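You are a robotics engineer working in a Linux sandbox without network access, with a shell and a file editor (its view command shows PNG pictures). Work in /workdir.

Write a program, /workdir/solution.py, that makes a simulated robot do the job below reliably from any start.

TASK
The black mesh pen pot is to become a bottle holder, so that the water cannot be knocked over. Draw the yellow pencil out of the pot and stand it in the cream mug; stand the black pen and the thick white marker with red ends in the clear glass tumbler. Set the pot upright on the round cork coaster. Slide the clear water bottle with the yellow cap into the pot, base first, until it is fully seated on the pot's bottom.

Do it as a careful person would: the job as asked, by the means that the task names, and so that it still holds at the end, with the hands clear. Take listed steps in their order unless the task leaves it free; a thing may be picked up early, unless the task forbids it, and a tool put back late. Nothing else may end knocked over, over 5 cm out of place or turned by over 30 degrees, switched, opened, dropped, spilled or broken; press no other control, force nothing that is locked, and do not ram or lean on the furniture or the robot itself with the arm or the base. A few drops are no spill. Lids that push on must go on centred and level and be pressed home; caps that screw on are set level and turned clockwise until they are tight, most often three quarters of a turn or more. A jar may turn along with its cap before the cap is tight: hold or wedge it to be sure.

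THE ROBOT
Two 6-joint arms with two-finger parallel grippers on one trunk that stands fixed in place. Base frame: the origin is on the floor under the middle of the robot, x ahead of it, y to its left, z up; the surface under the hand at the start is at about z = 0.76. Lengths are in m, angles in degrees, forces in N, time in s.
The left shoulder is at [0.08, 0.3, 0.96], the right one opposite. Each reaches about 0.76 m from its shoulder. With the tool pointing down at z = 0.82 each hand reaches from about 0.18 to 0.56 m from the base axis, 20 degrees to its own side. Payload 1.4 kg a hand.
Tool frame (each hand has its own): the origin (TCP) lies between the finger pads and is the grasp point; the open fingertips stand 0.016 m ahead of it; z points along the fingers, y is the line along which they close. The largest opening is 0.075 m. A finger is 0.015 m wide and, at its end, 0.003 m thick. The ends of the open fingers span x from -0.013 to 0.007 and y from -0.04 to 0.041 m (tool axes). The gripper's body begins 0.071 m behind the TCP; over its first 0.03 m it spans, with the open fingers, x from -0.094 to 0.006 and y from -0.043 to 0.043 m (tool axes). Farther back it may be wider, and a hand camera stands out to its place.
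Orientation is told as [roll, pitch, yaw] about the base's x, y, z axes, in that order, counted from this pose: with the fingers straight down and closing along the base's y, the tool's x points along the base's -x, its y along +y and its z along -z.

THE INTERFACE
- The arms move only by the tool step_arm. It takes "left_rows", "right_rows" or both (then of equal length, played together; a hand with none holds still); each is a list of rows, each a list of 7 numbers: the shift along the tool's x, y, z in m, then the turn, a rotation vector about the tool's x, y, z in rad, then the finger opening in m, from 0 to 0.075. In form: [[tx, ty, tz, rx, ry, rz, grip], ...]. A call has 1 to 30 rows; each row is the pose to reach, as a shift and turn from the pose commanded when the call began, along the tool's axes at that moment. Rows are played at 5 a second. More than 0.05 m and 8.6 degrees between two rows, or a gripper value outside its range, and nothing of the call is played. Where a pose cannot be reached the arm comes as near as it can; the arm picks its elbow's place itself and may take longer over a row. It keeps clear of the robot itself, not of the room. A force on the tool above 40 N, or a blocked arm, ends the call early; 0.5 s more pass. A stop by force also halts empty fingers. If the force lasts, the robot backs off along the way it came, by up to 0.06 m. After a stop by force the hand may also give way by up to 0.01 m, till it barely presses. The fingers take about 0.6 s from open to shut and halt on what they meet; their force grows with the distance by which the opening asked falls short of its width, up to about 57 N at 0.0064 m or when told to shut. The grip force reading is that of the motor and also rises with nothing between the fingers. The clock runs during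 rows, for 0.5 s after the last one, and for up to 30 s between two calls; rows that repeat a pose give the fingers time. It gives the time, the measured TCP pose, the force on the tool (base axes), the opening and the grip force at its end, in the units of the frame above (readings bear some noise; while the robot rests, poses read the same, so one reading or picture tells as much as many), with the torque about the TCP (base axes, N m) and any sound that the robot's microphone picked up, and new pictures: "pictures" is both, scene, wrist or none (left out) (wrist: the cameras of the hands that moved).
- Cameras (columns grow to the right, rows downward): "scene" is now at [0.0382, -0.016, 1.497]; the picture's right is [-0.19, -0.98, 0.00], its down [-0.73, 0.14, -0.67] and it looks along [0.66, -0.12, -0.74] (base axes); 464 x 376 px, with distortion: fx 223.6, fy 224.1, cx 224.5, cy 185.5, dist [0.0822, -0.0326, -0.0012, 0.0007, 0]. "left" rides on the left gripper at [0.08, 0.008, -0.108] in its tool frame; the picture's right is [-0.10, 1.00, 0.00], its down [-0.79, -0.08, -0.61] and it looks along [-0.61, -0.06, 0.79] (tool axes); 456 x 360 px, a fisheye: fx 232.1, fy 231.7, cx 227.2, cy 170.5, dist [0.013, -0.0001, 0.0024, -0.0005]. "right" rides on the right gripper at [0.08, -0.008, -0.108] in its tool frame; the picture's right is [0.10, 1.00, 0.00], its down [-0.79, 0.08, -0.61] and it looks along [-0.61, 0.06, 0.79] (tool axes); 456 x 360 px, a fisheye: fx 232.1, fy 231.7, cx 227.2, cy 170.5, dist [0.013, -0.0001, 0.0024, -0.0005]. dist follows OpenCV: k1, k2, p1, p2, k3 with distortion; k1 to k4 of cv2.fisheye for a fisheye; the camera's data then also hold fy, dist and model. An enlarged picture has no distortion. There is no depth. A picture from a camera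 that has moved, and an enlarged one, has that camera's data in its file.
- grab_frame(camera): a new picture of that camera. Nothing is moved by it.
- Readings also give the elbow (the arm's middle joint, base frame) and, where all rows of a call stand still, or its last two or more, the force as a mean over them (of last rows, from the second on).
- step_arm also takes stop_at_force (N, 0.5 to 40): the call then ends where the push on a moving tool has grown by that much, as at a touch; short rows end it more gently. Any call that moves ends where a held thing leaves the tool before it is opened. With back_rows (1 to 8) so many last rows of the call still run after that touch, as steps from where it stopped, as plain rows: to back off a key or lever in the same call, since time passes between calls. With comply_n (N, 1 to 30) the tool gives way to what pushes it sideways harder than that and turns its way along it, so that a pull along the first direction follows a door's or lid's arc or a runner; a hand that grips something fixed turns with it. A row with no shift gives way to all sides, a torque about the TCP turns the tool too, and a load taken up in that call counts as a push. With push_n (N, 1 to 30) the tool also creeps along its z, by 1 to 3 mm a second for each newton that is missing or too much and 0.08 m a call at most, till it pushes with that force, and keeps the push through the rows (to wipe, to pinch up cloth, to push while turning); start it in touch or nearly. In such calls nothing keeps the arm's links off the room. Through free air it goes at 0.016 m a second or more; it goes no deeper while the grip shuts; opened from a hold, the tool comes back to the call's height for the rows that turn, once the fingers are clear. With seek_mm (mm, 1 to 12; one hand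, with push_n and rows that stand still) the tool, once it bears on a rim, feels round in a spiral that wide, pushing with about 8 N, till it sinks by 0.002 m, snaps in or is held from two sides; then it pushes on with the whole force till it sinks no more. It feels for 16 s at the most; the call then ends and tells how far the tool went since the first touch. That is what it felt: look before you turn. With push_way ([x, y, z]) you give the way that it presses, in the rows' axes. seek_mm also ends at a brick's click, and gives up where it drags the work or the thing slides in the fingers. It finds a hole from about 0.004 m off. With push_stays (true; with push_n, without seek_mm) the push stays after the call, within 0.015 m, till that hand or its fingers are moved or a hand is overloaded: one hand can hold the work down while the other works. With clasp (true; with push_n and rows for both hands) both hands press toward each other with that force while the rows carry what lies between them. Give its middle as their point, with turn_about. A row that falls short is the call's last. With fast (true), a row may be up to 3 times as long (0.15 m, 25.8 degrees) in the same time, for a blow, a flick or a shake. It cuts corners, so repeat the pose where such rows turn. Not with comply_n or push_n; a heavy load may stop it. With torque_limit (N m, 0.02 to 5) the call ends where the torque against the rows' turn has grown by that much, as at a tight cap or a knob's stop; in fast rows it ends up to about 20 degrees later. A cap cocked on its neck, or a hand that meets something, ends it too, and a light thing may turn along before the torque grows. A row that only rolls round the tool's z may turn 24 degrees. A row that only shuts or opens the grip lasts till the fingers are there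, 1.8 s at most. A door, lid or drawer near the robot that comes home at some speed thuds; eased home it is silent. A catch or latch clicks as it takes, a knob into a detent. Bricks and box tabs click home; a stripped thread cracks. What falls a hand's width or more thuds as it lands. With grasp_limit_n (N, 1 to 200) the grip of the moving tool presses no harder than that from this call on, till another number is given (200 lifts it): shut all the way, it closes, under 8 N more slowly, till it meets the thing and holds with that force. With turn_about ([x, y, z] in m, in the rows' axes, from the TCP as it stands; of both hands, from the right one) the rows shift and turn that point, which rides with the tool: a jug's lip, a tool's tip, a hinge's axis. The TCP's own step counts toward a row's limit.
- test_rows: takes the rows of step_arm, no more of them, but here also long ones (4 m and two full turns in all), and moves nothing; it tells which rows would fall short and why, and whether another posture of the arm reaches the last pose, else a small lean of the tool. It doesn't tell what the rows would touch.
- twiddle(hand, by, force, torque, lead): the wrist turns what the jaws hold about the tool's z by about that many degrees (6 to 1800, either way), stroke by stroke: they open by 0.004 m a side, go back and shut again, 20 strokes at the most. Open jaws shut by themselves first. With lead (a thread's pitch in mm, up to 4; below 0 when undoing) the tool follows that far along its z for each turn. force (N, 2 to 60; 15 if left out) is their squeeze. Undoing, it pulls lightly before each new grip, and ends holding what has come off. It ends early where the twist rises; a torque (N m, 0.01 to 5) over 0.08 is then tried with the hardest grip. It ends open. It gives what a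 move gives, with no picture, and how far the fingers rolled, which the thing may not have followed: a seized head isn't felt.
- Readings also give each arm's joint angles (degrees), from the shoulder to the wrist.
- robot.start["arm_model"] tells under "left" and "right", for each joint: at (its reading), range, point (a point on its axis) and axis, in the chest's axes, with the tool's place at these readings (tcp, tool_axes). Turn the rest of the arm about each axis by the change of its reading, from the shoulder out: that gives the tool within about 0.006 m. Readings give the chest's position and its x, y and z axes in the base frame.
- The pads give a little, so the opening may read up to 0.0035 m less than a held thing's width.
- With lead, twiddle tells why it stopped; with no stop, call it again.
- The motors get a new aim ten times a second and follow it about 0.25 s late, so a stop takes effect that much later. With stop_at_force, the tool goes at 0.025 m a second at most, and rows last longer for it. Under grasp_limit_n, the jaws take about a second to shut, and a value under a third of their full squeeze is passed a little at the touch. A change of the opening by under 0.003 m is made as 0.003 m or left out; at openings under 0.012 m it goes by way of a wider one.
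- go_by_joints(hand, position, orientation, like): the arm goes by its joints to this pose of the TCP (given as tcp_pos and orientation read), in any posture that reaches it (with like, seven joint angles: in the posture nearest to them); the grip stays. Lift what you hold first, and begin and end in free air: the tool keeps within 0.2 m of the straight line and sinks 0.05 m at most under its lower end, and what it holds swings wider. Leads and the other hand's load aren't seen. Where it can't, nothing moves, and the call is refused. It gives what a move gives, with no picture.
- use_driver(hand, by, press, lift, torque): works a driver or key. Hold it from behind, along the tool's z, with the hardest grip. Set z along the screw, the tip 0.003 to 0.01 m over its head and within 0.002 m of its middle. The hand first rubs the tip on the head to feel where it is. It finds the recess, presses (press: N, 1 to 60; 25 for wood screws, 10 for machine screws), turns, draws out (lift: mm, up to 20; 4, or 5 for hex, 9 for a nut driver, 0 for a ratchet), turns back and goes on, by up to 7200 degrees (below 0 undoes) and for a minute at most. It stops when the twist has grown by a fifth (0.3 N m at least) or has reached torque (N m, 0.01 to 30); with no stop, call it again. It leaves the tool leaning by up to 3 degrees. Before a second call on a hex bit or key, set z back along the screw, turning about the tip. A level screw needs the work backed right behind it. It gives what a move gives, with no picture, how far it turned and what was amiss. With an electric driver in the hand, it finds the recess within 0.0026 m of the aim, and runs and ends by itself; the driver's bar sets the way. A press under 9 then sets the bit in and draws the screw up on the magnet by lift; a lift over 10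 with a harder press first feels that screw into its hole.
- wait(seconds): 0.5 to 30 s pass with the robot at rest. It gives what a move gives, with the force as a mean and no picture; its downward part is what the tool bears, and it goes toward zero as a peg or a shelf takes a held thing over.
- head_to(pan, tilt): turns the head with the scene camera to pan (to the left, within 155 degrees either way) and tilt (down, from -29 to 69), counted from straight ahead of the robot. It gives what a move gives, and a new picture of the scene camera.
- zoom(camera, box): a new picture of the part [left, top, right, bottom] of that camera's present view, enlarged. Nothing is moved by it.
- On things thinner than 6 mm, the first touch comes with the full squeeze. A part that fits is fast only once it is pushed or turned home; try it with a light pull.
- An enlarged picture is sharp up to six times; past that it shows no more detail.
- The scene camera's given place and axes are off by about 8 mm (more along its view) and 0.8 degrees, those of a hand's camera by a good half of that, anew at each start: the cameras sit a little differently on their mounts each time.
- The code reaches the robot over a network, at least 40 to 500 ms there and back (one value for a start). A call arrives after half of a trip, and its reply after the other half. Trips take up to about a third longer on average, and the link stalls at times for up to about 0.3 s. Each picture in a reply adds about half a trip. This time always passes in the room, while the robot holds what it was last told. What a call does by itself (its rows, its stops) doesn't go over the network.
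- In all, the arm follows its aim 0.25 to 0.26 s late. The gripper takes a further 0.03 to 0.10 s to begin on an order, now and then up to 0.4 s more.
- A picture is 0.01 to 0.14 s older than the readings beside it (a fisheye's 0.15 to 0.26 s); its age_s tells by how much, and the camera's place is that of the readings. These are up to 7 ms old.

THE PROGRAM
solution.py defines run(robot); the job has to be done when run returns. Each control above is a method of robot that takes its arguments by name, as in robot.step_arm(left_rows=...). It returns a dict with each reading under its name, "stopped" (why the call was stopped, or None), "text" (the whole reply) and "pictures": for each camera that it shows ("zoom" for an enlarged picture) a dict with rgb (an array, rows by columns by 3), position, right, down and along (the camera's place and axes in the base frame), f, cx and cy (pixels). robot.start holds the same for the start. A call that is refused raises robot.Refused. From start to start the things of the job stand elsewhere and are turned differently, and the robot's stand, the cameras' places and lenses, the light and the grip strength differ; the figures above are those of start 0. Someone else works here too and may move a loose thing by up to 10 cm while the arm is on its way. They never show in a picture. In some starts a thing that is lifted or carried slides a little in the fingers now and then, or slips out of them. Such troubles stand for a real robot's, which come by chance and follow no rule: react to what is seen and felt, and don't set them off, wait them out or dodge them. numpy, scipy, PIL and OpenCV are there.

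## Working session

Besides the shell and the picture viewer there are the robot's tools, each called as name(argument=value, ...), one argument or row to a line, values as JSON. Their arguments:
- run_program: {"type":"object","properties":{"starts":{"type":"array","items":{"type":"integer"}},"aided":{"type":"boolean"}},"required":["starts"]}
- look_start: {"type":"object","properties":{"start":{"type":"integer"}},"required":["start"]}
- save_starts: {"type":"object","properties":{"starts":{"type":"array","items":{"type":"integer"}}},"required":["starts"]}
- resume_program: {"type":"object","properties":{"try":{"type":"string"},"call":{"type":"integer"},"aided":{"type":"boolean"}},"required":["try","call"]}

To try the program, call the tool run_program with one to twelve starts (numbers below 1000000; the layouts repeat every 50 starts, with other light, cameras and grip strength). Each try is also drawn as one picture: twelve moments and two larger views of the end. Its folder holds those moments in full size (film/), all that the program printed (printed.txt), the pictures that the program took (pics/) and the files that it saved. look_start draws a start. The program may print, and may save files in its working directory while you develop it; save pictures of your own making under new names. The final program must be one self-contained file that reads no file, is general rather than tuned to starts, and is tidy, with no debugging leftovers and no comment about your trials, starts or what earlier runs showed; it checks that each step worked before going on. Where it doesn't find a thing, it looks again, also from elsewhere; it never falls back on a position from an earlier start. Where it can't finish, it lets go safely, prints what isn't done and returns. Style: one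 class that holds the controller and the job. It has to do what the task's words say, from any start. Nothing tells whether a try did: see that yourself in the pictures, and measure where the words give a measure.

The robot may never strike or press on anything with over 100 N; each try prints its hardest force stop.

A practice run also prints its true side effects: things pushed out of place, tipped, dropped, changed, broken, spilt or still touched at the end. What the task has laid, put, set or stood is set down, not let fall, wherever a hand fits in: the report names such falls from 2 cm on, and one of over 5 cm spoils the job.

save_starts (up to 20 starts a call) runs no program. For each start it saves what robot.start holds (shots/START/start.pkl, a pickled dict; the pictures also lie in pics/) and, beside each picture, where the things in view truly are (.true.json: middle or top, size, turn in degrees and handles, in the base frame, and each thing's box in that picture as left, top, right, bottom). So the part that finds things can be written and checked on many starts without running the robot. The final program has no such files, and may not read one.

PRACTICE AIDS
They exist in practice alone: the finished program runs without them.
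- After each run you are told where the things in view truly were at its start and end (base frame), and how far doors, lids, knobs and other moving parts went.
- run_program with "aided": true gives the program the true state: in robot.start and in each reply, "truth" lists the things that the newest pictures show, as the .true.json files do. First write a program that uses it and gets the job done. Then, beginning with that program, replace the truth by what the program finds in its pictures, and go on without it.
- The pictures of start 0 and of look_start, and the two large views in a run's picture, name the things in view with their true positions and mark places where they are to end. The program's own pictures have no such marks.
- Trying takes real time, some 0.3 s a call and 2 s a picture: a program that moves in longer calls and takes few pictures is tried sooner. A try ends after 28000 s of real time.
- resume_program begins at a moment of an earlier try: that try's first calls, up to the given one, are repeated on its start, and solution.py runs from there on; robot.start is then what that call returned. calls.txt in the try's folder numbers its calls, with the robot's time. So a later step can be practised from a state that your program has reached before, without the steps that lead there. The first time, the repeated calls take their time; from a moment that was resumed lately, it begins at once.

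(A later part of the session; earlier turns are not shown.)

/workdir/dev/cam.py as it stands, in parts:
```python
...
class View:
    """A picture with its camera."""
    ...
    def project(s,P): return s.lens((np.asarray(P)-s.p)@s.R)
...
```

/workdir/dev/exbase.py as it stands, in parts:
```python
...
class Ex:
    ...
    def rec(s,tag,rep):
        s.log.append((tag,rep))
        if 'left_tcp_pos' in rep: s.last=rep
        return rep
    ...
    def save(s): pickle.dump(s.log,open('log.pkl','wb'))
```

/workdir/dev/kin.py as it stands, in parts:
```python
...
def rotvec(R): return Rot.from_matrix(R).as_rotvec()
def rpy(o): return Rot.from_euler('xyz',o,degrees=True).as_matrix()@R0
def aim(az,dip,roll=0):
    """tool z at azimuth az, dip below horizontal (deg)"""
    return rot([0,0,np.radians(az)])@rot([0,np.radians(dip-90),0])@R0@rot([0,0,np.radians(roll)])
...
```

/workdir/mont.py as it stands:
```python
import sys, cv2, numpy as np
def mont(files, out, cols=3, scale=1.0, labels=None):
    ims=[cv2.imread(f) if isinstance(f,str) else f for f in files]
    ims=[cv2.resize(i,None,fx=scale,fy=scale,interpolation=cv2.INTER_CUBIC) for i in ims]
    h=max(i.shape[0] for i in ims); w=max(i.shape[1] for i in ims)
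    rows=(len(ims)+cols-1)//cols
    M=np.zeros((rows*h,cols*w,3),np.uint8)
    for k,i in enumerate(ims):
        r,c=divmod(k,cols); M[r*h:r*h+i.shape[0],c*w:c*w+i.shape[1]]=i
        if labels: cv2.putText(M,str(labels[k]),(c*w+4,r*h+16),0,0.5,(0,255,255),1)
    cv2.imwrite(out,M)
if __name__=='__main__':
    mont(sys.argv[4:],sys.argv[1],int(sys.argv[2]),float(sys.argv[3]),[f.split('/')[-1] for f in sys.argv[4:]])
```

run_program(
  starts=[0],
)

```text
start 0: the program ran to its end; ended at 40 s after 24 calls; force stops 0; side effects: none; picture: runs/005_start0/film.png
truly, at the start (base frame, m): pencil middle [0.432, 0.029, 0.849], turned 48.0 degrees; mug middle [0.497, 0.199, 0.807], turned 33.0 degrees; marker pen middle [0.469, 0.047, 0.831], turned -86.0 degrees; tumbler middle [0.637, 0.178, 0.806], turned -93.0 degrees; pen middle [0.461, 0.026, 0.835], turned 103.0 degrees; pen pot middle [0.453, 0.053, 0.809], turned 168.0 degrees; coaster middle [0.642, -0.032, 0.763], turned 167.0 degrees; water bottle middle [0.524, -0.266, 0.866], turned 167.0 degrees; lid middle [0.524, -0.266, 0.97], turned 167.0 degrees; backtick key middle [0.49, -0.571, 0.792], slid to -0.0 (shut 0.0, open 0.004); escape key middle [0.514, -0.566, 0.795], slid to -0.0 (shut 0.0, open 0.004); tab key middle [0.473, -0.58, 0.79], slid to -0.0 (shut 0.0, open 0.004); control key middle [0.417, -0.589, 0.785], slid to -0.0 (shut 0.0, open 0.004); caps lock key middle [0.455, -0.586, 0.788], slid to -0.0 (shut 0.0, open 0.004); shift key middle [0.437, -0.595, 0.787], slid to -0.0 (shut 0.0, open 0.004); one key middle [0.494, -0.59, 0.792], slid to -0.0 (shut 0.0, open 0.004)
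truly, at the end (base frame, m): pencil middle [0.432, 0.029, 0.849], turned 48.0 degrees; mug middle [0.497, 0.199, 0.807], turned 33.0 degrees; marker pen middle [0.469, 0.047, 0.831], turned -86.0 degrees; tumbler middle [0.637, 0.178, 0.806], turned -93.0 degrees; pen middle [0.461, 0.026, 0.835], turned 103.0 degrees; pen pot middle [0.453, 0.053, 0.809], turned 168.0 degrees; coaster middle [0.642, -0.032, 0.763], turned 167.0 degrees; water bottle middle [0.524, -0.266, 0.866], turned 167.0 degrees; lid middle [0.524, -0.266, 0.97], turned 167.0 degrees; control key middle [0.417, -0.589, 0.785], slid to -0.0 (shut 0.0, open 0.004); shift key middle [0.437, -0.595, 0.787], slid to -0.0 (shut 0.0, open 0.004); caps lock key middle [0.455, -0.586, 0.788], slid to -0.0 (shut 0.0, open 0.004); tab key middle [0.473, -0.58, 0.79], slid to -0.0 (shut 0.0, open 0.004); backtick key middle [0.49, -0.571, 0.792], slid to -0.0 (shut 0.0, open 0.004); meta key middle [0.422, -0.612, 0.785], slid to -0.0 (shut 0.0, open 0.004); escape key middle [0.514, -0.566, 0.795], slid to -0.0 (shut 0.0, open 0.004)
truly, parts that move: backtick key slides from 0 (shut) to 4 (open) mm: -0 at the start, -0 to -0 on the way, -0 at the end; escape key slides from 0 (shut) to 4 (open) mm: -0 at the start, -0 to -0 on the way, -0 at the end; tab key slides from 0 (shut) to 4 (open) mm: -0 at the start, -0 to -0 on the way, -0 at the end; control key slides from 0 (shut) to 4 (open) mm: -0 at the start, -0 to -0 on the way, -0 at the end; caps lock key slides from 0 (shut) to 4 (open) mm: -0 at the start, -0 to -0 on the way, -0 at the end; shift key slides from 0 (shut) to 4 (open) mm: -0 at the start, -0 to -0 on the way, -0 at the end; one key slides from 0 (shut) to 4 (open) mm: -0 at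 the start, -0 to -0 on the way, -0 at the end; meta key slides from 0 (shut) to 4 (open) mm: -0 at the start, -0 to -0 on the way, -0 at the end
move left t 2.0 real 2.5 err mm [-0.6 -0.6 -4.5] deg [ 0.   0.6 -0.2] None [-0.1, -0.1, -2.0]
move left t 4.0 real 2.4 err mm [-0.4 -0.3  1.1] deg [-0.1  0.3  0.3] None [1.9, -0.1, 3.8]
move right t 6.2 real 2.8 err mm [ 1.   0.2 -4.5] deg [-0.1  0.6 -0. ] None [0.0, -0.5, -1.8]
move right t 8.2 real 3.2 err mm [ 1.6 -0.3  0.7] deg [-0.3  0.2 -0.1] None [1.9, 1.5, -0.4]
move left t 13.3 real 4.3 err mm [-2.8  3.1 -3.6] deg [0.1 0.9 0.6] None [-3.9, 1.2, -2.3]
move left t 16.8 real 4.4 err mm [-1.4  1.2  0.2] deg [-0.   0.3  0.2] None [-6.9, 2.9, -1.5]
move left t 18.2 real 2.5 err mm [-1.5  0.9  0.5] deg [-0.   0.2  0.2] None [-4.2, 1.0, 0.3]
pose left t 19.6 real 1.7 err mm [-1.4  0.9  0.6] deg [-0.   0.1  0.2] None [-4.2, 1.1, -0.9]
move left t 22.9 real 2.4 err mm [-1.5  0.9  1. ] deg [-0.   0.1  0.2] None [-1.8, 1.4, 0.4]
pose left t 24.4 real 2.5 err mm [-1.5  0.9  1. ] deg [-0.   0.1  0.2] None [-1.7, 1.1, 0.7]
move left t 29.7 real 5.2 err mm [-2.5 -0.1  1.3] deg [ 0.1 -0.1  0.3] None [-3.5, 1.7, -0.8]
move left t 32.4 real 3.5 err mm [-2.6 -0.7  1.6] deg [ 0.1 -0.1  0.3] None [-0.5, -0.2, -1.4]
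pose left t 33.8 real 1.8 err mm [-2.6 -0.7  1.6] deg [ 0.1 -0.1  0.3] None [-0.7, -0.9, 0.6]
move left t 37.1 real 3.0 err mm [-2.6 -0.6  1.7] deg [ 0.1 -0.1  0.3] None [-0.1, -0.8, 0.5]
pose left t 38.6 real 1.6 err mm [-2.6 -0.6  1.7] deg [ 0.1 -0.1  0.3] None [-1.0, 0.0, -1.2]
```

```bash
cd /workdir; cat > dev/t5.py <<'E'
import sys,pickle,time; sys.path[:0]=['dev','.']
from reg import *
from mont import mont
L=pickle.load(open('runs/005_start0/log.pkl','rb')); ims=[]; k=0
for t,x in L:
    if t=='pose': p=np.array(x['left_tcp_pos']); R=rpy(x['left_orientation']); k+=1
    if t in('big','small') and (k,t) in [(1,'big'),(1,'small'),(3,'big'),(3,'small'),(4,'small'),(2,'small')]:
        v=View(x['pictures']['zoom']); d=R.T@(p-v.p); a=0 if abs(d[1])>abs(d[0]) else 1
        s=0.0005 if t=='big' else 0.00025; z0,a0=(-0.27,-0.15) if t=='big' else (-0.115,-0.09 if a==0 else -0.075)
        Z,A=np.meshgrid(z0+s*np.arange(620),a0+s*np.arange(600)); T=np.zeros(Z.shape+(3,)); T[...,2]=Z; T[...,a]=A
        uv=v.project(p+T@R.T).astype(np.float32); im=cv2.remap(v.rgb[...,::-1],uv[...,0],uv[...,1],cv2.INTER_CUBIC)
        im=(255*(im/255.)**0.6).astype(np.uint8)
        g=0.02 if t=='big' else 0.01
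        for z in np.arange(-0.26,0.05,g):
            for y in np.arange(-0.16,0.16,g): cv2.circle(im,(int(round((z-z0)/s)),int(round((y-a0)/s))),3 if abs(z)+abs(y)<1e-6 else 1,(0,0,255) if min(abs(z),abs(y))<1e-6 else (0,255,255),-1)
        ims.append((im,f'{t} plane z-{"xy"[a]} d={np.round(d,2)}'))
mont([i for i,_ in ims],'view/a.png',3,1,[l for _,l in ims])
E
python3 dev/t5.py
```

```text
(no output)
```

View /workdir/view/a.png

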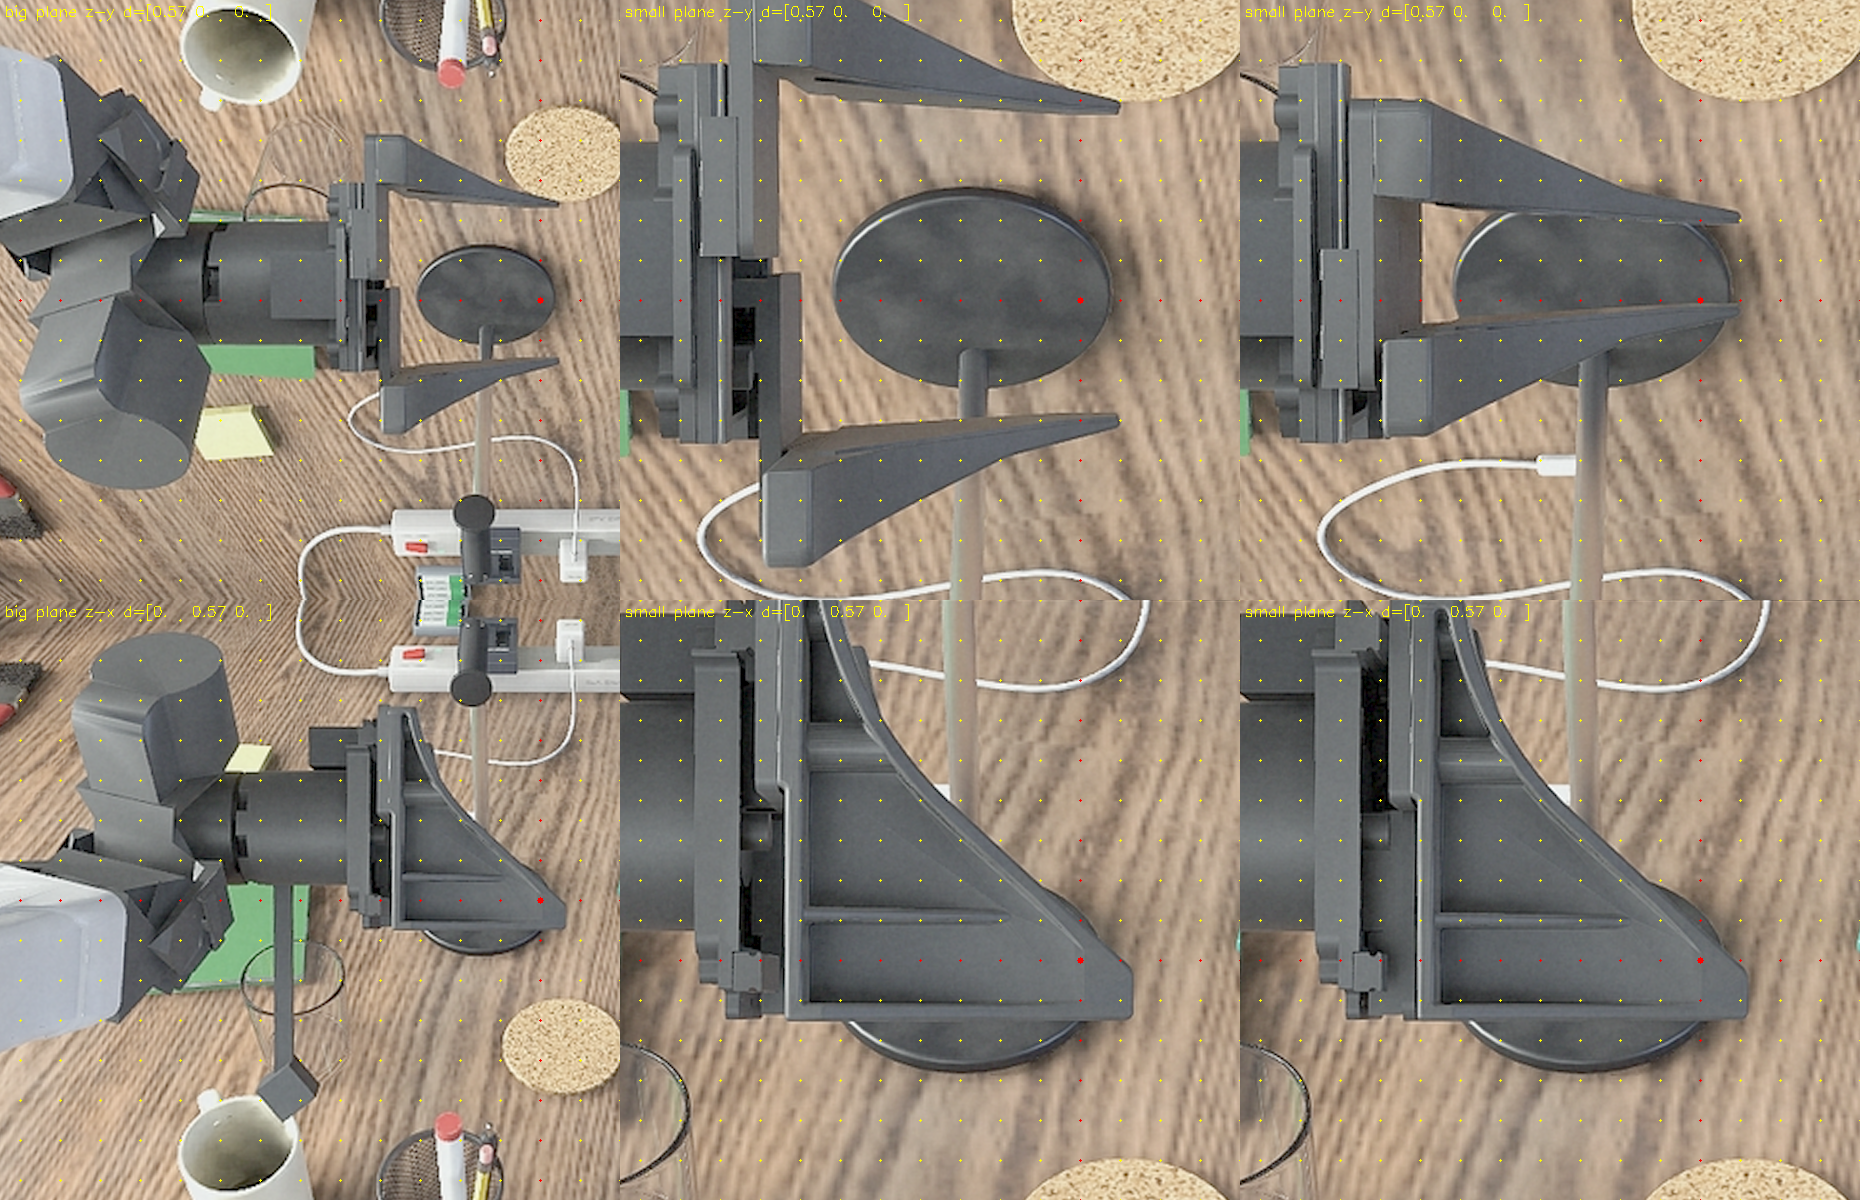

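```bash
cd /workdir; cat >> dev/exbase.py <<'E'
    def both(s,T,tag='look',**kw):
        D={h:(s.cmd[h][1].T@(np.array(p)-s.cmd[h][0]),rotvec(s.cmd[h][1].T@R)) for h,(p,R) in T.items()}
        n=int(max(max(1,np.ceil(np.linalg.norm(d)/0.035),np.ceil(np.degrees(np.linalg.norm(w))/7)) for d,w in D.values()))
        A={h+'_rows':[[float(x) for x in (*(d*k/n),*(w*k/n),s.grip[h])] for k in [*range(1,n+1),n]] for h,(d,w) in D.items()}
        rep=s.rec(tag,s.r.step_arm(**A,**kw))
        for h,(p,R) in T.items(): s.cmd[h]=(np.array(p),R)
        if 'short' in rep['text'] or rep['stopped']: print(rep['text'])
E
cat > dev/ex4.py <<'E'
def zoom_at(e,cam,v,P,half,tag):
    u=v.project(np.array(P)); H,W=v.rgb.shape[:2]
    return e.rec(tag,e.r.zoom(camera=cam,box=[int(max(0,u[0]-half)),int(max(0,u[1]-half*H/W)),int(min(W,u[0]+half)),int(min(H,u[1]+half*H/W))]))
def run(robot):
    e=Ex(robot); S=(('left',1),('right',-1))
    pot=np.array([t for t in robot.start['truth'] if t['name']=='pen pot'][0]['centre'])
    e.both({h:([min(e.cmd[h][0][0],0.44)+0*sg,0.3*sg,1.01],aim(0,75)) for h,sg in S},tag='move')
    e.both({h:([0.30,0.36*sg,1.08],aim(5*sg,60)) for h,sg in S},pictures='wrist')
    rep=e.rec('head',robot.head_to(pan=0,tilt=52))
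    P=rep['pictures']['scene']; H,W=P['rgb'].shape[:2]; sc=View(P)
    f=P['f']; cx,cy=P['cx'],P['cy']
    for i in (-1,0,1):
        for j in (0,1):
            u=cx+i*0.50*f; v=cy+(-0.24+0.42*j)*f
            w=0.28*f; hh=w*H/W
            e.rec('map',robot.zoom(camera='scene',box=[int(u-w),int(v-hh),int(u+w),int(v+hh)]))
    zoom_at(e,'scene',sc,pot+[0,0,0.04],39,'pens')
    for x,y,z,az,dip in ((0.40,0.32,1.05,0,72),(0.55,0.26,1.07,-35,42),(0.42,0.12,1.07,-5,45)):
        e.both({h:([x,y*sg,z],aim(az*sg,dip)) for h,sg in S},pictures='wrist')
    e.both({'right':([0.40,-0.22,1.07],aim(40,62))},pictures='wrist',tag='pens')
    az0=np.degrees(np.arctan2(pot[1]-0.3,pot[0]-0.06))
    for da,dip,back,z in ((-30,58,0.07,0.99),(30,58,0.07,0.99),(0,42,0.04,0.965)):
        a=np.radians(az0+da)
        e.both({'left':([pot[0]-back*np.cos(a),pot[1]-back*np.sin(a),z],aim(az0+da,dip))},pictures='wrist',tag='pens')
    e.save()
E
cat dev/kin.py dev/cam.py dev/exbase.py dev/ex4.py > solution.py
```

```text
(no output)
```

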